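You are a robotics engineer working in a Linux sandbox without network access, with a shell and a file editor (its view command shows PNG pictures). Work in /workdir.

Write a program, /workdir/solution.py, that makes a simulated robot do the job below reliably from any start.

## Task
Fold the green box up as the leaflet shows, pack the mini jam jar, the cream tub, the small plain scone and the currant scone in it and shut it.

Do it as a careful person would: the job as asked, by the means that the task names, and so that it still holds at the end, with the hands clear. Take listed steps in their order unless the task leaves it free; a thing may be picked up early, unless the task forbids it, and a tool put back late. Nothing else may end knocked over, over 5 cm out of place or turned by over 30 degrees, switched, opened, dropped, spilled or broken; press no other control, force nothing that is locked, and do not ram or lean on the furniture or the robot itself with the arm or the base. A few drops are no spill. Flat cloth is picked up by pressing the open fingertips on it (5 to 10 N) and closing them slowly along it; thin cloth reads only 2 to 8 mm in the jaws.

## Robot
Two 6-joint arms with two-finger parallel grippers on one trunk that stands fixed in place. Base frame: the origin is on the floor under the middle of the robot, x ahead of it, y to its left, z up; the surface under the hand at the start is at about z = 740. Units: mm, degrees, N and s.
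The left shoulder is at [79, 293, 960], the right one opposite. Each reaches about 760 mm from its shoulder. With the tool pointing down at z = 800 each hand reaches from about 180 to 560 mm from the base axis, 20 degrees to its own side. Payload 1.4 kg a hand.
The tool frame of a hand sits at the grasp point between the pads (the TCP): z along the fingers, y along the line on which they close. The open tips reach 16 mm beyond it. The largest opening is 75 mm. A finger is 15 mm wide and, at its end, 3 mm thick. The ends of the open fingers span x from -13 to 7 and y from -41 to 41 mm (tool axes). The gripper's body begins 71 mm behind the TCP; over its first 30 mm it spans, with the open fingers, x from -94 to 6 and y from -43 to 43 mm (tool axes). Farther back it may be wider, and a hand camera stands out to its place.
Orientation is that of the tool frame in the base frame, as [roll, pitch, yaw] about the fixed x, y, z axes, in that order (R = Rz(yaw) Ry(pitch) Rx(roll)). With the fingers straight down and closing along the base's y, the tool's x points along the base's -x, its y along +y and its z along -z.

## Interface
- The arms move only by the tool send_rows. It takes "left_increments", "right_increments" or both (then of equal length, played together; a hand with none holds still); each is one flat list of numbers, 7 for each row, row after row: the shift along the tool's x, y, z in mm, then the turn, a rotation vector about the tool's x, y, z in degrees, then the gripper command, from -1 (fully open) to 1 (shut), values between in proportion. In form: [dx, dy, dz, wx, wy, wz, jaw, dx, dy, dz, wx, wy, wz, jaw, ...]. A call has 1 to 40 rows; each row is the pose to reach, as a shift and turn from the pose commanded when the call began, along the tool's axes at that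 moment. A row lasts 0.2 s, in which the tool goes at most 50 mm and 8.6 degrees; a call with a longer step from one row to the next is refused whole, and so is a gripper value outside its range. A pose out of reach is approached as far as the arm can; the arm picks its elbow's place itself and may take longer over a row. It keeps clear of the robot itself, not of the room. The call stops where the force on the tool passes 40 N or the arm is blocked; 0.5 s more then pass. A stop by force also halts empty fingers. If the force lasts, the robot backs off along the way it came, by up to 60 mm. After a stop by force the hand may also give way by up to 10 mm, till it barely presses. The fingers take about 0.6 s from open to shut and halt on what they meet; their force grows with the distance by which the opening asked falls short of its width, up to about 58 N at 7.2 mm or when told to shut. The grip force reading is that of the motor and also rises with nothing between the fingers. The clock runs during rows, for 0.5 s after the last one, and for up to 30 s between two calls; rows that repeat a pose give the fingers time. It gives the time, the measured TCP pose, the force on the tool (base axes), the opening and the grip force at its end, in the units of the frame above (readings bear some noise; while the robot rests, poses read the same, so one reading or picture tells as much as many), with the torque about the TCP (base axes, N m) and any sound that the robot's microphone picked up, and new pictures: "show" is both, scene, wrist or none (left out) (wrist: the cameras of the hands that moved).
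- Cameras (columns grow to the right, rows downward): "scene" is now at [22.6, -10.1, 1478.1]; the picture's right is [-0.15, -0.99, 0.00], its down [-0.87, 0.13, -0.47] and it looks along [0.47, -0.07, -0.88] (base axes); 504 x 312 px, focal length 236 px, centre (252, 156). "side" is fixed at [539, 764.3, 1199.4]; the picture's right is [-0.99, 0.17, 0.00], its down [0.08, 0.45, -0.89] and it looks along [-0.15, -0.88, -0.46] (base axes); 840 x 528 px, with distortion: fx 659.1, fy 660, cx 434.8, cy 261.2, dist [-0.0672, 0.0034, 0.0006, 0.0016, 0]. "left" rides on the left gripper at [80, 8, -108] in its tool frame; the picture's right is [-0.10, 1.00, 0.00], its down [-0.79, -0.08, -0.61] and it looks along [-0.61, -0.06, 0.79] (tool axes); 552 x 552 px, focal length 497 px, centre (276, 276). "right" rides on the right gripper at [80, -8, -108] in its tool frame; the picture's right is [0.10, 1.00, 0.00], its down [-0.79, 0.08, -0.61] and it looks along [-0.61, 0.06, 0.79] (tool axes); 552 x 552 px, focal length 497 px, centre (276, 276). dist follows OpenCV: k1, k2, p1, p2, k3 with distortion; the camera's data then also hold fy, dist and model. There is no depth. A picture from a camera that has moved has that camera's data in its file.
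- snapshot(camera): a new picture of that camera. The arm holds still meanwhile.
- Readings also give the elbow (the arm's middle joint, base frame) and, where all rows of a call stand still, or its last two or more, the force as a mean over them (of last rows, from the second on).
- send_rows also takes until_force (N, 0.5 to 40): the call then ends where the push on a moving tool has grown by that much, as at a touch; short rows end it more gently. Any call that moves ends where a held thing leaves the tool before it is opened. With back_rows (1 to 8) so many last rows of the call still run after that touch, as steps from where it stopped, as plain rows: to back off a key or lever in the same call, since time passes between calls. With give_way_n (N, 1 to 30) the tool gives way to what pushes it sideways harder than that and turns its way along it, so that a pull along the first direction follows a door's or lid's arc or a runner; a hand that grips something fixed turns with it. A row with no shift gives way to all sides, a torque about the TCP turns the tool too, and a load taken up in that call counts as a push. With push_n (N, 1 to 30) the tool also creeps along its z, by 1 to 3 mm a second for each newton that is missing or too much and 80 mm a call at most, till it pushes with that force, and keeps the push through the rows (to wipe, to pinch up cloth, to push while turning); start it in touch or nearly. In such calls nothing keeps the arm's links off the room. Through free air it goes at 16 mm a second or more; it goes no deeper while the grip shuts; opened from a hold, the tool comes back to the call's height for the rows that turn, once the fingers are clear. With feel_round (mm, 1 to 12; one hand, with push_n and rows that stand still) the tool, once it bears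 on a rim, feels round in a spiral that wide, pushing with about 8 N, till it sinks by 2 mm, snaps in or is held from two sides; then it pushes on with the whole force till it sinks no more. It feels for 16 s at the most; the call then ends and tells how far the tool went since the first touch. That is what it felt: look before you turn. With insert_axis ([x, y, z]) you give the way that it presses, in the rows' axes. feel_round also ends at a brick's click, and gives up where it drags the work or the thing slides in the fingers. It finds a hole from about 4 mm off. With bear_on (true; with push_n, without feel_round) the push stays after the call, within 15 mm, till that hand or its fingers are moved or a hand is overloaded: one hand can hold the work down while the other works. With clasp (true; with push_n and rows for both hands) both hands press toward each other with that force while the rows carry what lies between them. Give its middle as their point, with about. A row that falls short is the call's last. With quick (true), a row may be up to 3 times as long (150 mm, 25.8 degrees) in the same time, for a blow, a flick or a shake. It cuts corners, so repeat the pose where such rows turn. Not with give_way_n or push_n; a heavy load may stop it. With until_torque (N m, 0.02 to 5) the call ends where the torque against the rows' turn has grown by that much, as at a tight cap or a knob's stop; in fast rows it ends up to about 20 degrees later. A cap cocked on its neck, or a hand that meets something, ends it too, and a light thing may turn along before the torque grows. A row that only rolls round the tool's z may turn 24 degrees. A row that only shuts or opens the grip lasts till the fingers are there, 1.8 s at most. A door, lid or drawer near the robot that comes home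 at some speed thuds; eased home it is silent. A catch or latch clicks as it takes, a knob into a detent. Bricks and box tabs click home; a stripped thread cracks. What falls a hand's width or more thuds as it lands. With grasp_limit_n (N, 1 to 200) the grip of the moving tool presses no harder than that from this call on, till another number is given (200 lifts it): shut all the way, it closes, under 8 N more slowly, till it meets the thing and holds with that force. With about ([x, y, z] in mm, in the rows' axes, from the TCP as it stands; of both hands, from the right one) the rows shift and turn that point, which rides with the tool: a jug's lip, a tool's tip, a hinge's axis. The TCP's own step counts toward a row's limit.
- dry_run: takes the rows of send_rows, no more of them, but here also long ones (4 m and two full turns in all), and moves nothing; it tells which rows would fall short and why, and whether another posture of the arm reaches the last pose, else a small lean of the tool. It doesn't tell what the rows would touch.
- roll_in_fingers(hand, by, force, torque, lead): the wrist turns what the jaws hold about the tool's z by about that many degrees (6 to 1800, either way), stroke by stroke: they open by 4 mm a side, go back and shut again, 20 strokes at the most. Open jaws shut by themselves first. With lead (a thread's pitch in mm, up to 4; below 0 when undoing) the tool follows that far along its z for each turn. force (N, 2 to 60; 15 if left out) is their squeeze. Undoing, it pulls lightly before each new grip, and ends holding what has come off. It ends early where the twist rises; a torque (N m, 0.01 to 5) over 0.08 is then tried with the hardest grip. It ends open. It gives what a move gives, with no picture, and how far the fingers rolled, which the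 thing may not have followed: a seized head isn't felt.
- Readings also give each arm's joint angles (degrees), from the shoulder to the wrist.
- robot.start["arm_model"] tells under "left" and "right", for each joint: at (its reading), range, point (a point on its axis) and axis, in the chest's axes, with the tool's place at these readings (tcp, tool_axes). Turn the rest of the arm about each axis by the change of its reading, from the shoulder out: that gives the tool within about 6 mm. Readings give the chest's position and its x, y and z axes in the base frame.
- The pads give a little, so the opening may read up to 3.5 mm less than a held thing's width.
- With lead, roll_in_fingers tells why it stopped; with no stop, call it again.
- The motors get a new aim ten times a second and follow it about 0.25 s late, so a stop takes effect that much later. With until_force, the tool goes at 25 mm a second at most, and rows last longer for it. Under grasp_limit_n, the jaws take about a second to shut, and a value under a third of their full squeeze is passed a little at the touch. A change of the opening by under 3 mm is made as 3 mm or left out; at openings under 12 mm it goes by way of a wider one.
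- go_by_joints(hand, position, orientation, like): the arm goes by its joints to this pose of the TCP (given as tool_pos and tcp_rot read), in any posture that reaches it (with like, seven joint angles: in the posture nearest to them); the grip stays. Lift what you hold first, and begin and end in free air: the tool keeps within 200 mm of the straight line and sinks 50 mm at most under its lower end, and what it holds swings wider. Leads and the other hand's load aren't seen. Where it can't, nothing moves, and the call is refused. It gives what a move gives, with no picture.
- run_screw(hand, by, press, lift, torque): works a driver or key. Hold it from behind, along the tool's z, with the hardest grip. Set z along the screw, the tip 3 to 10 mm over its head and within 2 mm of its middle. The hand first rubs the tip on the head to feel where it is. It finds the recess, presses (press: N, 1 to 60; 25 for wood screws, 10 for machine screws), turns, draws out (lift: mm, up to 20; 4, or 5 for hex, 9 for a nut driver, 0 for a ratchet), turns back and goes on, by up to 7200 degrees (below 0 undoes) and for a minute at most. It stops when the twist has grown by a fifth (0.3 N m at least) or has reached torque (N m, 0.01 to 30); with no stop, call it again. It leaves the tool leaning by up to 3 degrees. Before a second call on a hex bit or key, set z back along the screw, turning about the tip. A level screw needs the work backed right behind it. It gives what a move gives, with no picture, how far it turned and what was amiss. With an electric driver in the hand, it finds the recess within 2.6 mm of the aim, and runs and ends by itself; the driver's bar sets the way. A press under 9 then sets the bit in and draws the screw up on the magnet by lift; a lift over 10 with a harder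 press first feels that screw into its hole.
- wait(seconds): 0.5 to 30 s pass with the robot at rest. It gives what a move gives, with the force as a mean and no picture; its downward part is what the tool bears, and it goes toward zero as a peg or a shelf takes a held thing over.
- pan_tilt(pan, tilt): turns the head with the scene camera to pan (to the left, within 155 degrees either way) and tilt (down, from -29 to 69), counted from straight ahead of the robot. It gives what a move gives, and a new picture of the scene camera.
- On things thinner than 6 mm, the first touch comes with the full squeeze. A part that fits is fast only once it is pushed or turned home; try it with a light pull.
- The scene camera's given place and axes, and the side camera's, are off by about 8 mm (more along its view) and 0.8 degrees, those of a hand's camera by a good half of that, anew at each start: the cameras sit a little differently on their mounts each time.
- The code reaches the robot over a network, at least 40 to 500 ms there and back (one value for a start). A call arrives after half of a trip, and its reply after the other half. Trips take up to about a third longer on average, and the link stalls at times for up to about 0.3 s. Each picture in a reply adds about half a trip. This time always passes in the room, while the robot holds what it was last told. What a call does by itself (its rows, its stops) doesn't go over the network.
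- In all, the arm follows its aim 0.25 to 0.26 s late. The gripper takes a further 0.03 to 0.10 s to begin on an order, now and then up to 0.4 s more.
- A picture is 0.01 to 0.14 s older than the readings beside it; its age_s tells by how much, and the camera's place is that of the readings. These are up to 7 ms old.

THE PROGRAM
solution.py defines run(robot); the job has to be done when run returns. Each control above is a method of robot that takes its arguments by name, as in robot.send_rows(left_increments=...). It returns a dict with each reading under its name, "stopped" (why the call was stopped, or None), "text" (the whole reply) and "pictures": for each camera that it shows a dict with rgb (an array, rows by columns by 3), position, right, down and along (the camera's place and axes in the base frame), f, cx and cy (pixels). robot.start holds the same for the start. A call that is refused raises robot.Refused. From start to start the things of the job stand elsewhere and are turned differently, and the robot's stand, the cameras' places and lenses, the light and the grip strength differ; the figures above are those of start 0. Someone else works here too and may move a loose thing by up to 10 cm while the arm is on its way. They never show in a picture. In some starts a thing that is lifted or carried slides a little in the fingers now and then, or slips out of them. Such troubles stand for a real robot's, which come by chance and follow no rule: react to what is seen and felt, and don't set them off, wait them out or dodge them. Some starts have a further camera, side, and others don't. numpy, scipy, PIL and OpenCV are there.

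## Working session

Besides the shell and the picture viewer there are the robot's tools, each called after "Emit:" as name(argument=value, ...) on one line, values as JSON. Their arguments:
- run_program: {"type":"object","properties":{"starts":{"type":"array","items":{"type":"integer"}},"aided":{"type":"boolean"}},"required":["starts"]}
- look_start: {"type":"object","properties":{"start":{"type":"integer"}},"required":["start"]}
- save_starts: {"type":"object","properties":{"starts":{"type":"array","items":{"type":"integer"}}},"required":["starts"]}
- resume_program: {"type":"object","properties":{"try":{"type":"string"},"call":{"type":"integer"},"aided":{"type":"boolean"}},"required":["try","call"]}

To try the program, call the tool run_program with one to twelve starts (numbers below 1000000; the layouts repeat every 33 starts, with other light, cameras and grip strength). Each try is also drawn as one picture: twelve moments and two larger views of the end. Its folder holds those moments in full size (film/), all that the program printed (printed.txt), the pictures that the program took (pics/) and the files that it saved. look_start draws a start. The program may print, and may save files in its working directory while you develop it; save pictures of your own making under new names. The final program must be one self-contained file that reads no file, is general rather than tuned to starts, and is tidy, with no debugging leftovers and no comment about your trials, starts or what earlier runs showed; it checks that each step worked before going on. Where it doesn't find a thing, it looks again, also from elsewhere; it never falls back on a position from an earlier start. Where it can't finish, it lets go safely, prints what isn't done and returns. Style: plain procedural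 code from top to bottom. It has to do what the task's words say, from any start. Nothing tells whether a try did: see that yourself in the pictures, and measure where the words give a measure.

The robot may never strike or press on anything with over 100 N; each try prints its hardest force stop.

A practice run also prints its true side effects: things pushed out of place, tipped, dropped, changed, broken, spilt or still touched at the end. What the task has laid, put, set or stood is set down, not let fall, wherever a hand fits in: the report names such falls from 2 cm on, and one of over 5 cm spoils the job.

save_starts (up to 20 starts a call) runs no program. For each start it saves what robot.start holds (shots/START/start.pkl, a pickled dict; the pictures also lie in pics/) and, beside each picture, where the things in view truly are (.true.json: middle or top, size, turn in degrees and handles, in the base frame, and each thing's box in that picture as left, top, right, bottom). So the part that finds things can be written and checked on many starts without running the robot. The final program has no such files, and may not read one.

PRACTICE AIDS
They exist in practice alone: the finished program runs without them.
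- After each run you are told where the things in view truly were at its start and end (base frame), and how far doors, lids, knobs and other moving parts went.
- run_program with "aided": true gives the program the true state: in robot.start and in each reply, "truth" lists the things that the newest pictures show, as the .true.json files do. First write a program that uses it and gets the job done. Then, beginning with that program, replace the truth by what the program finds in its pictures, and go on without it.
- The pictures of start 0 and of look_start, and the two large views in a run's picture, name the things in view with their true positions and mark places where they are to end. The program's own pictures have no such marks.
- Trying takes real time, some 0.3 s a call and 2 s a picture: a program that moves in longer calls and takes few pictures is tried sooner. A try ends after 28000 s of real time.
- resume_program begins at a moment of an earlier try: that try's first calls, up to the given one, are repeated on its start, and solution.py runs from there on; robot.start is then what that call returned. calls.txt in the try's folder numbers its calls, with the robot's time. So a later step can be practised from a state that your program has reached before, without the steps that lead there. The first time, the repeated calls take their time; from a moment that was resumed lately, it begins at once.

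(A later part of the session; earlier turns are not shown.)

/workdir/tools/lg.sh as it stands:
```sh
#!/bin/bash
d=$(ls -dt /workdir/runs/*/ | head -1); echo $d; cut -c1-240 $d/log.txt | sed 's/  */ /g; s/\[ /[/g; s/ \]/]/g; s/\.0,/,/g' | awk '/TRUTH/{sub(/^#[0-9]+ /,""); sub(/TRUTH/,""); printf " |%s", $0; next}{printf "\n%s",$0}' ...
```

Emit:
run_program(starts=[2], aided=true)

```text
start 2: the program ran to its end; ended at 165 s after 72 calls; force stops 0; side effects: none; picture: runs/068_start2/film.png
truly, at the start (base frame, mm): green box middle [388.0, -44.0, 742.0], turned -90.0 degrees; mini jam jar middle [568.0, -282.0, 761.0], turned -25.0 degrees; green box inside top [392.0, -44.0, 743.0], turned -90.0 degrees; cream tub middle [515.0, -431.0, 757.0], turned -10.0 degrees; small plain scone middle [658.0, 192.0, 758.0], turned 87.0 degrees; currant scone middle [363.0, 282.0, 758.0], turned 44.0 degrees; green box right front ear middle [295.0, -171.0, 742.0], turned to -0.0 degrees (shut 90.0, open 0.0); green box left front ear middle [295.0, 84.0, 742.0], turned to -0.0 degrees (shut 90.0, open 0.0); green box right outer wall middle [389.0, -180.0, 742.0], turned to 0.0 degrees (shut 90.0, open 0.0); green box right wall top middle [389.0, -216.0, 742.0], turned to -0.0 degrees (shut 90.0, open 0.0); green box right inner wall middle [389.0, -252.0, 742.0], turned to -0.0 degrees (shut 90.0, open 0.0); green box front wall middle [294.0, -44.0, 742.0], turned to -0.0 degrees (shut 90.0, open 0.0); green box left outer wall middle [388.0, 93.0, 742.0], turned to 0.0 degrees (shut 90.0, open 0.0); green box right back ear middle [482.0, -171.0, 742.0], turned to -0.0 degrees (shut 90.0, open 0.0); green box left wall top middle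 [388.0, 129.0, 742.0], turned to -0.0 degrees (shut 90.0, open 0.0); green box left inner wall middle [388.0, 165.0, 742.0], turned to -0.0 degrees (shut 90.0, open 0.0)
truly, at the end (base frame, mm): green box middle [388.0, -8.0, 742.0], turned -90.0 degrees; mini jam jar middle [395.0, -437.0, 761.0], turned -49.0 degrees; green box inside top [392.0, -8.0, 743.0], turned -90.0 degrees; cream tub middle [515.0, -431.0, 757.0], turned -10.0 degrees; small plain scone middle [658.0, 192.0, 758.0], turned 87.0 degrees; currant scone middle [298.0, 464.0, 758.0], turned 128.0 degrees; gingerbread fence middle [399.0, 468.0, 770.0], turned -90.0 degrees; striped candy cane middle [399.0, 384.0, 786.0], turned -90.0 degrees; red door biscuit middle [399.0, 551.0, 777.0], turned -90.0 degrees; flat-topped fir biscuit middle [449.0, 518.0, 785.0], turned -90.0 degrees; pointed fir biscuit middle [449.0, 422.0, 791.0], turned -90.0 degrees; gingerbread side wall middle [499.0, 501.0, 784.0], turned -90.0 degrees; gingerbread chimney middle [499.0, 387.0, 784.0], turned -90.0 degrees; slotted biscuit stand middle [499.0, 470.0, 751.0], turned -90.0 degrees; gingerbread roof panel middle [549.0, 470.0, 798.0], turned -90.0 degrees; green box right inner wall middle [387.0, -217.0, 742.0], turned to 0.0 degrees (shut 90.0, open 0.0)
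truly, parts that move: green box right front ear turns from 90 (shut) to 0 (open) degrees: -0 at the start, -0 to -0 on the way, 0 at the end; green box left front ear turns from 90 (shut) to 0 (open) degrees: -0 at the start, -0 to 0.1 on the way, 0.1 at the end; green box right outer wall turns from 90 (shut) to 0 (open) degrees: 0 at the start, 0 to 0 on the way, 0 at the end; green box right wall top turns from 90 (shut) to 0 (open) degrees: -0 at the start, -0 to 0.2 on the way, 0.2 at the end; green box right inner wall turns from 90 (shut) to 0 (open) degrees: -0 at the start, -0 to -0 on the way, 0 at the end; green box front wall turns from 90 (shut) to 0 (open) degrees: -0 at the start, -0 to -0 on the way, -0 at the end; green box left outer wall turns from 90 (shut) to 0 (open) degrees: 0 at the start, 0 to 0 on the way, -0 at the end; green box right back ear turns from 90 (shut) to 0 (open) degrees: -0 at the start, -0 to -0 on the way, 0 at the end
```

```bash
cd /workdir; tools/lg.sh | grep -v ' fit '
```

```text
/workdir/runs/068_start2/
#4 CMP [33.5 379. 0.5] d[-10.5 -9. 0.5]
#6 fingertips left [136.2 239. 418.4 212.] [0. 0.4 -0.1 -1.] [-0.9 -0.1 8.5 -0.2 0. 0.4]
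#7 CMP [35.6 386.3 0.6] d[-8.4 -1.7 0.6]
#9 CMP [34.2 385.4 0.5] d[-9.8 -2.6 0.5]
#11 CMP [35.1 387.8 0.1] d[-8.9 -0.2 0.1]
#13 CMP [35.6 388.2 0.2] d[-8.4 0.2 0.2]
#15 CMP [36.1 388.4 0.1] d[-7.9 0.4 0.1]
#18 fingertips right [140.2 207. 407.2 229.] [0. 0.2 -0.1 -0.1] [2.7 0.7 -0.4 -0.1 0. 0.]
#19 CMP [36.4 391.7 0.3] d[-7.6 3.7 0.3]
#21 CMP [37.4 390.2 0.2] d[-6.6 2.2 0.2]
#23 CMP [37.6 391.6 0.3] d[-6.4 3.6 0.3]
#25 CMP [37.1 391.7 0.4] d[-6.9 3.7 0.4]
#27 CMP [37. 391.7 0.3] d[-7. 3.7 0.3]
#29 CMP [36.9 391.9 0.3] d[-7.1 3.9 0.3]
#30 spotted {'jar': array([271., 567.]), 'tub': array([420., 518.]), 'first scone': array([-283., 368.]), 'second scone': array([-198., 663.])} []
#30 site [0. 390. 0.]
#30 SAVED cal
#31 CMP [36.9 392. 0.4] d[-7.1 4. 0.4]
#32 spotted {'jar': array([271., 567.]), 'tub': array([420., 518.]), 'first scone': array([-283., 367.]), 'second scone': array([-198., 663.])} []
#32 grasp first scone 1.5 left -3 22
#34 close first scone [array([-2.4, 1.3])] [array([-285.6, 368.6])]
#36 close first scone [array([-0.7, -3.1])] [array([-286.4, 365.5])]
#38 closed first scone l tip [-322.9 -21.4 10.7] err [-0.2 -0.3 -1.3] F [-0.6 0.7 2.8] gap 41.9 
#39 park first scone [-472. 304.] 65
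#41 put first scone l tip [-509.8 -87.6 11.4] err [-0. -2.8 0.4] F [0.4 -0.3 5.2] gap 41.9 
#45 spotted {'jar': array([271., 567.]), 'tub': array([420., 518.]), 'first scone': array([-467., 304.]), 'second scone': array([-198., 663.])} []
#45 grasp jar 2.5 right 3 22
#47 close jar [array([4.1, 4.8])] [array([274.9, 571.8])]
#49 close jar [array([0.3, -2.])] [array([275.2, 569.9])]
#51 closed jar r tip [239. 177.2 10.3] err [-0.1 -1.3 -1.7] F [-0.3 -1.4 2.3] gap 42.3 
#52 park jar [428. 400.] 23
#54 put jar r tip [391.2 3.6 10.9] err [0.1 -2.1 -0.1] F [-0.4 -0.6 1.2] gap 42.3 
#58 spotted {'jar': array([424., 396.]), 'tub': array([421., 518.]), 'first scone': array([-467., 303.]), 'second scone': array([-199., 662.])} []
#62 dragged [36.9 392. 0.4] -> [0. 390. -0.]
#64 CMP [-10.8 389.8 0.2] d[-6.8 2.8 0.2]
#65 spotted {'jar': array([424., 396.]), 'tub': array([420., 518.]), 'first scone': array([-467., 303.]), 'second scone': array([-199., 663.])} []
#69 dragged [-10.8 389.8 0.2] -> [0. 390. 0.]
#71 CMP [1.2 391.2 0.1] d[-6.8 3.2 0.1]
#72 spotted {'jar': array([423., 396.]), 'tub': array([420., 519.]), 'first scone': array([-467., 303.]), 'second scone': array([-199., 662.])} []
#72 SAVED ready
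```

View /workdir/runs/068_start2/film.png

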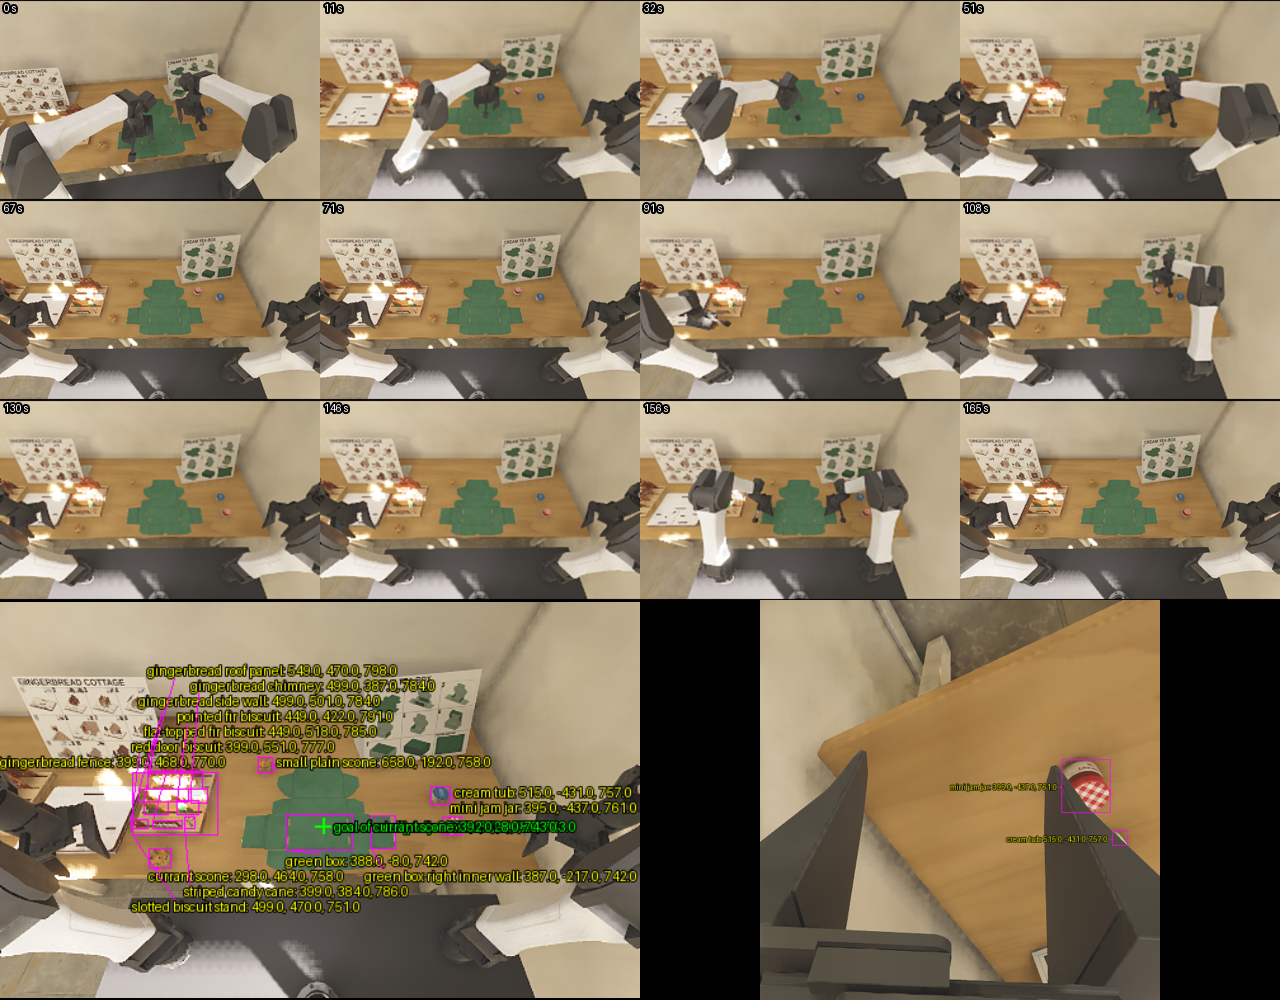

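```bash
cd /workdir; for r in 039 044 045 047 053 054 059 060 061 064 066; do d=$(ls -d runs/${r}_*); echo "== $d"; awk '/^def run\(robot\)/{buf=""} {buf=buf $0 "\n"} END{printf "%s", buf}' $d/solution.py | cut -c1-330; done
```

```text
== runs/039_start2
def run(robot):
    restore(robot,'/workdir/runs/037_start2/x.pkl')
    let_go('left',80); move('left',pose(-230,330,150,-30,(0,-10),0))
    hand='right'
    move(hand,changed(here(hand),z=100))
    stroke(hand,0,51,30,25,-3); save('y')
== runs/044_start2
def run(robot):
    restore(robot,'/workdir/runs/042_start2/b.pkl'); cheat()
    P=lambda th,F=0,r=47: on_box(arc(pose(35,-61.5-r,-2.5,65,np.array((36,-29))+min(th/90,1)*np.array((-11,-1)),push=(0,0,F)),'front',th))
    move('right',changed(here('right'),(20,-20,60)))
    h=pose(-30,15,3,0,(-15,8),70)
    move('left',on_box(changed(h,z=40)))
    move('left',on_box(changed(h,z=3)),on_box(changed(h,push=(0,0,-22))),step=8); state('left','hold'); cheat()
    move('right',changed(P(30),(15,-35,50)),changed(P(30),(10,-25,0)))
    a,F=sweep('right',P,25,168); peek(); state('left')
    move('right',*[P(t,F*(t-90)/80) for t in (150,130,110,90)],P(70),changed(P(70),(0,-10,40)),step=20); peek('rel')
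    let_go('left',110); cheat(); save('b')
== runs/045_start2
def run(robot):
    restore(robot,'/workdir/runs/044_start2/b.pkl'); cheat()
    move('left',pose(-170,380,130,0,(-15,0),0)); move('right',changed(here('right'),z=150))
    grip_front('right'); cheat()
    front_ear('left',-37); back_ear('left'); cheat(); save('a')
    move('left',changed(here('left'),(-60,-60,30)))
    ungrip('right'); move('right',changed(here('right'),(90,0,20),gap=0)); cheat(); grip_front('left'); cheat()
    front_ear('right',-37); cheat(); save('b')
== runs/047_start2
def run(robot):
    restore(robot,'/workdir/runs/045_start2/b.pkl'); cheat()
    raise_flap('right',(31,380)); save('a')
    move('right',pose(260,330,150,20,(10,-10),40))
    ungrip('left',(-20,0,70)); cheat()
    carry('left',(-282,363),(-260,560),5,0,(0,0),(0,-15)); peek('parked')
    grip_front('right'); cheat(); save('b')
    raise_flap('left',(0,365)); cheat(); save('c')
    def free(): ungrip('right',(20,0,70)); move('right',changed(here('right'),(120,0,20)))
    raise_back('left',free); save('d')
    roll('right'); save('e')
    ungrip('right',(0,-20,60),30); peek('rel'); save('f')
== runs/053_start2
def run(robot):
    restore(robot,'/workdir/runs/049_start2/rr.pkl'); h='right'
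    W=lambda z,gap,pitch=45,y=22,F=0: on_box(pose_of((99,y,z),turn(X*pitch)@FINGERS_DOWN,gap,0,(0,0,-F),82))
    p=here(h); place,axes=tool_pose(p); p[:3]=place+axes@(2,0,16); p[7]=0; S.arm[h].goal=p
    move(h,W(36,18,36,3),W(30,14),W(17,14),step=10,spin=4); state(h,'loose'); peek()
    for F in (12,20,26,31):
        move(h,W(16,14,F=F),step=6); state(h,F); mom(h); peek()
    save('e')
    move(h,*[W(16,0,F=31)]*5,grasp_limit_n=200); state(h,'pinch'); peek('','side+scene'); 
    move(h,W(17,0),W(20,30),W(20,30),W(20,30),W(24,30),step=10); state(h,'open'); peek()
    move(h,changed(W(28,36),(0,-40,80)),step=20); peek('','side+scene+right'); save('f')
== runs/054_start2
def run(robot):
    restore(robot,'/workdir/runs/048_start2/c.pkl'); g='right'; h='left'
    move(g,changed(here(g)),changed(here(g),(-22,20,5)),changed(here(g),(-22,20,0)),changed(here(g),(-22,20,0),push=(0,0,-8)),step=10); cheat()
    P=stroke(h,32,88,5); move(h,P(58,0,2),step=10); ungrip(h,(0,-30,60))
    P=stroke(h,back_now(40),89,6); move(h,P(89,0,15),step=10); state(h,'pressed'); peek('','side+scene')
    move(g,changed(here(g)),step=10); ungrip(g,(20,0,90)); move(g,changed(here(g),(120,0,40))); cheat(); save('d')
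    roll(g); save('e')
    ungrip(g,(0,-40,60),36); peek('rel'); save('f')
== runs/059_start2
def run(robot):
    restore(robot,'/workdir/runs/058_start2/rl.pkl'); h='right'; g='left'
    seat(g); save('h')
== runs/060_start2
def run(robot):
    restore(robot,'/workdir/runs/058_start2/rl.pkl'); h='right'; g='left'
    seat(g)
    move(h,wall_pose(h,35,0,x=100,pitch=15),step=20); move(h,*[seat_pose(h,35,26,pitch=15,y=-4,inward=6)]*3,seat_pose(h,32,30,inward=8)); 
    seat(h); unseat(g); unseat(h); cheat(); save('h')
    grip_side(h); fold_wing(g); save('i')
== runs/061_start2
def run(robot):
    restore(robot,'/workdir/runs/060_start2/h.pkl'); h='right'; g='left'
    S.x[CREASE['back']]=89
    move(h,on_box(pose(190,-30,200,60,(40,0),50)),step=35)
    grip_tuck(h); fold_wing(g); save('i')
    grip_tuck(g); drop_tuck(h); move(h,changed(here(h),(60,-50,-40)),step=30); fold_wing(h); save('j')
    for t,l,F in ((15,-12,5),(40,-20,5),(70,-20,5),(98,-20,5)):
        move(g,tuck_grip(g,t,l,0,F),step=12); state(g,t); peek('','side+scene')
    move(g,tuck_grip(g,75,-15,0,2),step=12); drop_tuck(g,52,-10,30); peek('rel','side+scene'); save('k')
== runs/064_start2
def run(robot):
    restore(robot,'/workdir/runs/061_start2/k.pkl'); h='right'; g='left'
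    cheat(); S.x[CREASE['back']]=90
    move(g,changed(strip_pose(g,150),(-60,-30,0)),strip_pose(g,90),strip_pose(g,74),step=25); move(g,strip_pose(g,68),strip_pose(g,69,8),strip_pose(g,69,18),step=8); state(g,'strip')
    E=lambda *a,**k: edge_pose(h,*a,**k)
    move(h,changed(E(5,44,back=15),(90,-50,-10)),changed(E(5,44,back=15),(0,-25,0)),E(0,44,back=8),E(0,44),step=25); state(h,'on'); peek()
    for a in ((14,50,1.5),(20,70,2.2),(20,95,2.5),(20,117,3.5),(20,117,5)):
        move(h,E(*a),step=10); state(h,a[:2]); peek('','side+scene')
    move(h,E(20,100,1),E(15,62),E(15,55,back=15),step=15); cheat(); save('l'); l0,t0=crease('lid'),crease('tuck')
    P=lambda l,t,k=1,**kw: steer_pose(h,l,t,k*(56+.8*l-45*sin(l)),k*1.9*min(20+t-t0,28+.4*t),d=40,**kw)
    move(h,P(l0,t0,0,off=-25),P(l0,t0,0),step=15); state(h,'face'); peek()
    for a in ((l0+5,78),(22,92),(30,105),(45,114,1.2),(57,114,1.2),(62,112,1.2),(66,109)):
        move(h,P(*a),step=8); state(h,a[:2]); peek('','side+scene')
    p=here(h); move(h,changed(p),changed(p,(0,-15,10)),changed(p,(40,-15,70)),step=15); peek('left','side+scene'); save('m')
    T=lambda lid,F=0,off=-3: touch(with_creases(lid=lid),'lid',(0,127.3+95),off,10,(12,-10),F)
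    move(h,T(62,0,-25),T(68),step=20)
    for a in ((78,1.5),(90,3),(90,8)):
        move(h,T(*a),step=10); state(h,a); peek('','side+scene')
    move(h,T(90),changed(T(90),(60,-20,90)),step=20); let_go(g,150); peek('free','side+scene'); call('wait',seconds=5); peek('free','side+scene'); save('n')
== runs/066_start2
def run(robot):
    restore(robot,'/workdir/runs/064_start2/l.pkl'); h='right'; g='left'
    l0,t0=crease('lid'),crease('tuck'); P=lambda l,t,k=1,**kw: cage_pose(h,l,t,k,t0,**kw)
    top=changed(P(l0,t0,0),z=238,gap=55)
    move(h,changed(here(h),(30,-30,0)),changed(top,(10,-110,0)),top,changed(P(l0,t0,0),gap=55),step=15); state(h,'face'); peek('','side+scene')
    for l,t,k,slack in ((l0+6,78,1,12),(20,92,1,8),(30,105,1,4),(42,112,1.15,1),(55,113,1.2,0),(63,112,1.2,0),(69,110,1.15,0)):
        move(h,P(l,t,k,slack=slack),step=8); state(h,(l,t)); peek('','side+scene')
    save('m'); refer(h,1); r=np.linalg.norm(here(h)[:3]-at(S.x,'lid',(35,127.3))[0]); log('r',r)
    for l,gap,F in ((73,52,1.5),(80,75,2),(90,75,3),(90,75,8)):
        move(h,shut_pose(h,l,r,gap,F),step=5); state(h,l); peek('','side+scene')
    move(h,shut_pose(h,90,r,75),changed(shut_pose(h,90,r,75),(40,-20,100)),step=20); let_go(g,150); peek('free','side+scene'); call('wait',seconds=5); peek('free','side+scene'); save('n')
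```

```bash
cd /workdir; for r in 036 037 042 048 049 055 056 057 058; do d=$(ls -d runs/${r}_*); echo "== $d"; awk '/^def run\(robot\)/{buf=""} {buf=buf $0 "\n"} END{printf "%s", buf}' $d/solution.py | cut -c1-300; done; grep -A12 '^def stroke' runs/039_start2/solution.py | head -14 | cut -c1-260;  grep -A9 '^def raise_back' runs/048_start2/solution.py | cut -c1-260
```

```text
== runs/036_start2
def run(robot):
    restore(robot,'/workdir/runs/035_start2/e.pkl')
    hand='right'; s=1; d=1
    p=pose(s*92,d*104,3,0,(s*50,-10))
    move(hand,changed(here(hand),z=70),on_box(changed(p,(s*80,0,50))),on_box(changed(p,(s*75,0,0))))
    for dx in (50,30,22,15,8,0,-5):
        ok=move(hand,on_box(changed(p,(dx,0,0))),step=8); state(hand,dx); peek('',hand)
        if not ok: log(S.reply['text']); return
    for a in (5,10,20,30,40):
        move(hand,on_box(changed(arc(changed(p,z=-2),'back',a),push=(-s*2,-d*4*sin(a),4*cos(a)*min(a/14,1)))),step=8); state(hand,a); peek('',hand)
    peek()
    move(hand,changed(here(hand),(s*30,0,0)),changed(here(hand),(s*80,0,0))); peek('released',hand); save('w')
== runs/037_start2
def run(robot):
    restore(robot,'/workdir/runs/036_start2/w.pkl')
    hand='right'; name='right back ear'
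    def P(a,F=0,r=42):
        q=arc(pose(99.6+r,92,-2,0,(0,0),push=(0,0,F)),name,a); q[3:6]=(20,25,-10); return on_box(q)
    move(hand,changed(here(hand),z=80),P(30))
    for top in (130,145,160,178):
        move(hand,*[P(a,max(0,(a-60)/100*4.5)) for a in np.linspace(60,top,8)],step=10); state(hand,top); peek('',hand)
        move(hand,*[P(a) for a in np.linspace(top,60,6)],step=15); peek('rel',hand)
    save('x')
== runs/042_start2
def run(robot):
    restore(robot,'/workdir/runs/039_start2/y.pkl')
    expect_crease('back',20,2); expect_crease('right back ear',90,3); expect_crease('right front ear',6,2)
    P=lambda th,F=0: on_box(arc(pose(35,-113,-2.5,65,np.array((36,-29))+min(th/90,1)*np.array((-11,-1)),push=(0,0,F)),'front',th))
    a=changed(P(0),z=4)
    move('right',changed(a,(30,-20,130)),changed(a,(20,-25,50)),changed(a,(10,-15,15)),a); state('right','under'); peek()
    h=pose(-30,15,3,0,(-15,8),70)
    move('left',on_box(changed(h,z=110)),on_box(changed(h,z=40)))
    move('left',on_box(changed(h,z=3)),on_box(changed(h,push=(0,0,-22))),step=8); state('left','hold'); peek(); save('a')
    for ths in ((12,20,30),(45,60),(75,90),(105,120),(135,150),(160,168)):
        move('right',*[P(t,(.4*t+8.4)*10/53) for t in ths],step=12); state('right',ths[-1]); peek('','right')
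    peek()
    move('right',*[P(t,(t-90)*10/53) for t in (150,130,110,90)],P(70),changed(P(70),(0,-10,40)),step=20); peek('rel')
    let_go('left',110); expect_crease('front',88,5); peek(); save('b')
== runs/048_start2
def run(robot):
    restore(robot,'/workdir/runs/047_start2/a.pkl'); cheat(); h='right'
    P=stroke(h,17,72,5); move(h,P(38,0,2),step=10); ungrip(h,(0,-15,50)); peek('rest','right')
    P=stroke(h,back_now(35),90,5); move(h,P(47,0,2),step=10); ungrip(h,(0,-15,70)); peek('rest','right')
    move('right',changed(here(h),z=170),pose(260,330,190,20,(10,-10),40))
    ungrip('left',(-20,0,70)); cheat()
    carry('left',(-282,363),(-260,560),4,0,(0,0),(0,-15)); cheat(); save('a')
    grip_front('right'); cheat(); save('b')
    raise_flap('left',(10,370)); cheat(); save('c'); h='left'
    P=stroke(h,back_now(45),90,0); move(h,changed(P(94,0,20),(0,0,2)),step=10); state(h,'pressed')
    ungrip('right',(20,0,90)); move('right',changed(here('right'),(120,0,40))); cheat(); save('d')
    roll('right'); save('e')
    ungrip('right',(0,-20,60),30); peek('rel'); save('f')
== runs/049_start2
def run(robot):
    restore(robot,'/workdir/runs/048_start2/d.pkl'); S.x[CREASE['floor']]=0; h='left'
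    move(h,ear_grip(h,88,-53,0,0,u=33),step=10); peek('eased','side+scene')
    move(h,ear_grip(h,88,-53,0,20,u=33),step=10); state(h,'pressed'); cheat()
    g='right'; P=lambda y,z: on_box(pose(60,y,z,30,(10,-10),0))
    move(g,P(-45,130),P(-45,58),P(-63,58),P(-63,58),P(-50,58),P(-50,130),step=15); cheat(); save('d')
    roll('right'); save('e')
    ungrip('right',(0,-20,60),30); peek('rel'); save('f')
== runs/055_start2
def run(robot):
    restore(robot,'/workdir/runs/054_start2/rr.pkl'); h='right'
    W=lambda z,gap,x=None,F=0: on_box(pose_of((105,-4,z),turn(X*32)@FINGERS_DOWN,gap,1,(0,0,-F)))
    p=here(h); place,axes=tool_pose(p); p[7]=1; p[:3]=place+axes@tip_offset(p); S.arm[h].goal=p; state(h,'at')
    for z,g in ((39,24),(43,18),(47,13)):
        move(h,W(z,g),W(z,g),W(z,g),step=6,spin=4,grasp_limit_n=10); state(h,(z,g)); mom(h); peek()
    move(h,*[W(49,0)]*5); state(h,'pinch10'); mom(h); peek()
    move(h,W(43,0,F=8),W(40,0,F=15),step=6); state(h,'down'); peek(); save('e')
    move(h,*[W(40,0,F=15)]*4,grasp_limit_n=200); state(h,'pinch'); peek()
    move(h,W(42,0),W(42,30),W(42,30),W(42,30),step=10); state(h,'open'); peek()
    move(h,changed(W(42,36),(6,-40,80)),step=20); peek('','side+scene+right'); save('f')
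== runs/056_start2
def run(robot):
    restore(robot,'/workdir/runs/054_start2/rr.pkl'); h='right'
    W=lambda z,gap,x=105,F=0: on_box(pose_of((x,-4,z),turn(X*30)@FINGERS_DOWN,gap,1,(0,0,-F)))
    p=here(h); place,axes=tool_pose(p); p[7]=1; p[:3]=place+axes@tip_offset(p); S.arm[h].goal=p; state(h,'at')
    move(h,W(25,36),W(10,38),W(9,38),step=6,spin=4); state(h,'deep'); mom(h); peek()
    move(h,*[W(9,0)]*6,grasp_limit_n=200); state(h,'pinch'); mom(h); peek(); save('e')
    move(h,W(9,30),W(9,30),W(9,30),step=10); state(h,'open'); peek()
    move(h,changed(W(12,36,118),(0,0,0)),changed(W(12,36,118),(0,-45,90)),step=20); peek('','side+scene+right'); save('f')
== runs/057_start2
def run(robot):
    restore(robot,'/workdir/runs/056_start2/f.pkl'); h='right'
    T=lambda z,F=0: on_box(pose(98,0,z,80,(0,-5),0,0,(0,0,-F)))
    move(h,T(120),T(80),T(72),step=15); state(h,'over'); peek('','right')
    for F in (8,15,22,29,34):
        move(h,T(70,F),step=6); state(h,F); peek()
    move(h,T(72),T(110),step=15); peek('','side+scene'); save('g')
    move(h,on_box(pose(60,-10,130,-40,(-5,-20),75)),step=25); peek('','right')
== runs/058_start2
def run(robot):
    restore(robot,'/workdir/runs/056_start2/f.pkl'); h='right'; g='left'
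    cheat()
    move(h,wall_pose(h,110,30,x=112,pitch=15),wall_pose(h,35,30,x=112,pitch=15),step=20); move(h,*[wall_pose(h,35,0,x=100,pitch=15)]*4); state(h,'grip')
    move(h,wall_pose(h,35,0,10,x=100,pitch=15),step=10); state(h,'down'); peek()
    ungrip(g,(0,-10,70),36); peek('ear free','side+scene'); cheat()
    roll(g)
    move(g,*[wall_pose(g,9,30,x=112)]*3,wall_pose(g,110,30,x=112),step=20); peek('left free','side+scene')
    ungrip(h,(0,-20,90),30); peek('free','side+scene'); save('h')
def stroke(hand,th0,th1,v,u,lean0):
    P=lambda th,gap=0,F=0: on_box(wall_pose(th,v,u,lean0-(th-th0),gap,F))
    move(hand,changed(P(th0,40),(0,-10,60)),P(th0,40),step=20)
    move(hand,P(th0),P(th0),P(th0),P(th0),grasp_limit_n=200); state(hand,'grasp'); mom(hand)
    for a in np.linspace(th0,th1,4)[1:]:
        move(hand,P(a,0,5),step=8,spin=4); state(hand,a); mom(hand); peek('',hand)
    peek()
    move(hand,P(th1-20,0,2),step=8,spin=4); peek('back20',hand)
    move(hand,P(th1-20,40),P(th1-20,40),P(th1-20,40),changed(P(th1-20,40),(0,-30,70))); peek('rel',hand)
def run(robot):
    restore(robot,'/workdir/runs/037_start2/x.pkl')
    let_go('left',80); move('left',pose(-230,330,150,-30,(0,-10),0))
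    hand='right'
```

```bash
cd /workdir; for r in 039 044 045 054 058; do d=$(ls -d runs/${r}_*); echo "== $d"; grep TRUTH $d/log.txt | sed 's/  */ /g; s/TRUTH//; s/np.float64//g' | cut -c1-170 | awk 'NR%2==1 || /rel|cheat/' | tail -9; done
```

```text
== runs/039_start2
#100  Ba=17 rBaEa=89 rFrEa=6 (32.0, 392.0, 741.0, -1.0, 0)
#104  Ba=51 rBaEa=89 rFrEa=6 (32.0, 392.0, 741.0, -1.0, 0)
#107 back20  Ba=31 rBaEa=89 rFrEa=6 (32.0, 392.0, 741.0, -1.0, 0)
#109 rel  Ba=19 rBaEa=90 rFrEa=6 (32.0, 396.0, 762.0, -1.0, 20)
== runs/044_start2
#132 cheat  Ba=18 Fr=38 rBaEa=90 rFrEa=6 (30.0, 409.0, 761.0, 1.0, 18)
#136 cheat  Ba=18 Fr=38 rBaEa=90 rFrEa=6 (30.0, 405.0, 741.0, 0.0, 0)
#150  Ba=18 Fr=160 lFrEa=-74 rBaEa=90 rFrEa=-74 rTo=1 (30.0, 406.0, 741.0, 1.0, 0)
#152 rel  Ba=18 Fr=88 lFrEa=-37 rBaEa=90 rFrEa=-37 (30.0, 406.0, 741.0, 1.0, 0)
#154 cheat  Ba=18 Fr=88 lFrEa=-37 rBaEa=90 rFrEa=-37 rTo=1 (30.0, 409.0, 761.0, 1.0, 19)
== runs/045_start2
#166 rel  Fr=88 lFrEa=95 rBaEa=90 rFrEa=-37 rTo=1 (30.0, 392.0, 741.0, 2.0, 0)
#168  Fr=89 lBaEa=-1 lFrEa=95 rFrEa=-37 rTo=1 (32.0, 391.0, 741.0, 1.0, 0)
#172 rel  Fr=89 lBaEa=91 lFrEa=95 rBaEa=90 rFrEa=-37 rTo=1 (33.0, 391.0, 741.0, 0.0, 0)
#173 cheat  Fr=89 lBaEa=91 lFrEa=95 rBaEa=90 rFrEa=-37 rTo=1 (33.0, 391.0, 741.0, 0.0, 0)
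#177 cheat  Fr=89 lBaEa=91 lFrEa=95 rFrEa=-37 rTo=1 (33.0, 394.0, 758.0, 0.0, 15)
#181 cheat  Fr=88 lBaEa=91 lFrEa=95 rFrEa=-37 rTo=1 (30.0, 381.0, 741.0, 0.0, 0)
#184  Fr=88 lBaEa=91 lFrEa=95 rBaEa=90 rFrEa=172 rTo=1 (31.0, 380.0, 741.0, 0.0, 0)
#186 rel  Fr=88 lBaEa=91 lFrEa=95 rBaEa=90 rFrEa=95 rTo=1 (31.0, 380.0, 741.0, 0.0, 0)
#187 cheat  Fr=88 lBaEa=91 lFrEa=95 rBaEa=90 rFrEa=95 rTo=1 (31.0, 380.0, 741.0, 0.0, 0)
== runs/054_start2
#245 back  Fr=88 lBaEa=90 lFrEa=95 lIn=1 lOu=42 lTo=1 rFrEa=95 rIn=1 rOu=40 rTo=1 (-8.0, 385.0, 742.0, 2.0, 0)
#252  Fr=89 lBaEa=89 lFrEa=95 lIn=1 lOu=42 lTo=1 rBaEa=89 rFrEa=95 rOu=40 (-10.0, 383.0, 741.0, 3.0, 0)
#257 cheat  Ba=85 Fr=89 lBaEa=89 lFrEa=95 lIn=1 lOu=42 lTo=1 rIn=1 (-10.0, 383.0, 741.0, 3.0, 0)
#259  Ba=85 lBaEa=89 lFrEa=95 lIn=1 lOu=42 lTo=1 rIn=1 rOu=40 rTo=1 (-9.0, 383.0, 741.0, 3.0, 0)
#265  lBaEa=89 lFrEa=95 lIn=1 lOu=42 lTo=1 rBaEa=92 rFrEa=95 rIn=10 rOu=90 rTo=12 (-9.0, 383.0, 741.0, 3.0, 0)
#271  lBaEa=89 lFrEa=95 lIn=1 lOu=42 lTo=1 rBaEa=92 rFrEa=95 rIn=11 rOu=90 rTo=80 (-9.0, 383.0, 741.0, 3.0, 0)
#277  lBaEa=89 lFrEa=95 lIn=1 lOu=42 lTo=1 rBaEa=90 rFrEa=91 rIn=38 rOu=89 rTo=96 (-9.0, 383.0, 741.0, 3.0, 0)
#282  lBaEa=89 lFrEa=95 lIn=1 lOu=42 lTo=1 rBaEa=90 rFrEa=90 rIn=69 rOu=89 rTo=94 (-9.0, 383.0, 741.0, 3.0, 0)
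#284 rel  lBaEa=89 lFrEa=95 lIn=1 lOu=42 lTo=1 rFrEa=89 rIn=37 rOu=54 rTo=59 (-9.0, 382.0, 741.0, 2.0, 0)
== runs/058_start2
#292 cheat  lBaEa=89 lFrEa=95 lIn=1 lOu=42 lTo=1 rFrEa=90 rIn=109 rOu=90 rTo=69 (-9.0, 383.0, 741.0, 3.0, 0)
#299 ear free  lBaEa=89 lFrEa=95 lIn=1 lOu=41 lTo=1 rFrEa=90 rIn=111 rOu=90 rTo=69 (-8.0, 380.0, 742.0, 4.0, 0)
#301 cheat  lBaEa=89 lFrEa=95 lIn=1 lOu=41 lTo=1 rFrEa=90 rIn=111 rOu=90 rTo=69 (-8.0, 380.0, 742.0, 4.0, 0)
#303  Fr=90 lFrEa=95 lIn=1 lOu=41 lTo=1 rFrEa=90 rIn=111 rOu=90 rTo=69 (-8.0, 380.0, 742.0, 4.0, 0)
#309  lBaEa=91 lFrEa=95 lIn=10 lOu=90 lTo=12 rFrEa=90 rIn=111 rOu=90 rTo=69 (-7.0, 380.0, 742.0, 4.0, 0)
#315  Fr=90 lBaEa=92 lFrEa=95 lIn=14 lOu=90 lTo=77 rFrEa=90 rIn=112 rOu=90 rTo=68 (-7.0, 380.0, 741.0, 4.0, 0)
#321  Fr=90 lBaEa=89 lFrEa=95 lIn=46 lOu=89 lTo=89 rFrEa=90 rIn=112 rOu=90 rTo=68 (-7.0, 380.0, 741.0, 4.0, 0)
#326  Fr=90 lBaEa=91 lFrEa=91 lIn=67 lOu=89 lTo=89 rFrEa=90 rIn=112 rOu=90 rTo=68 (-7.0, 380.0, 741.0, 4.0, 0)
#331 left free  lBaEa=86 lFrEa=90 lIn=62 lOu=52 lTo=51 rFrEa=90 rIn=111 rOu=90 rTo=69 (-5.0, 380.0, 742.0, 4.0, 0)
```

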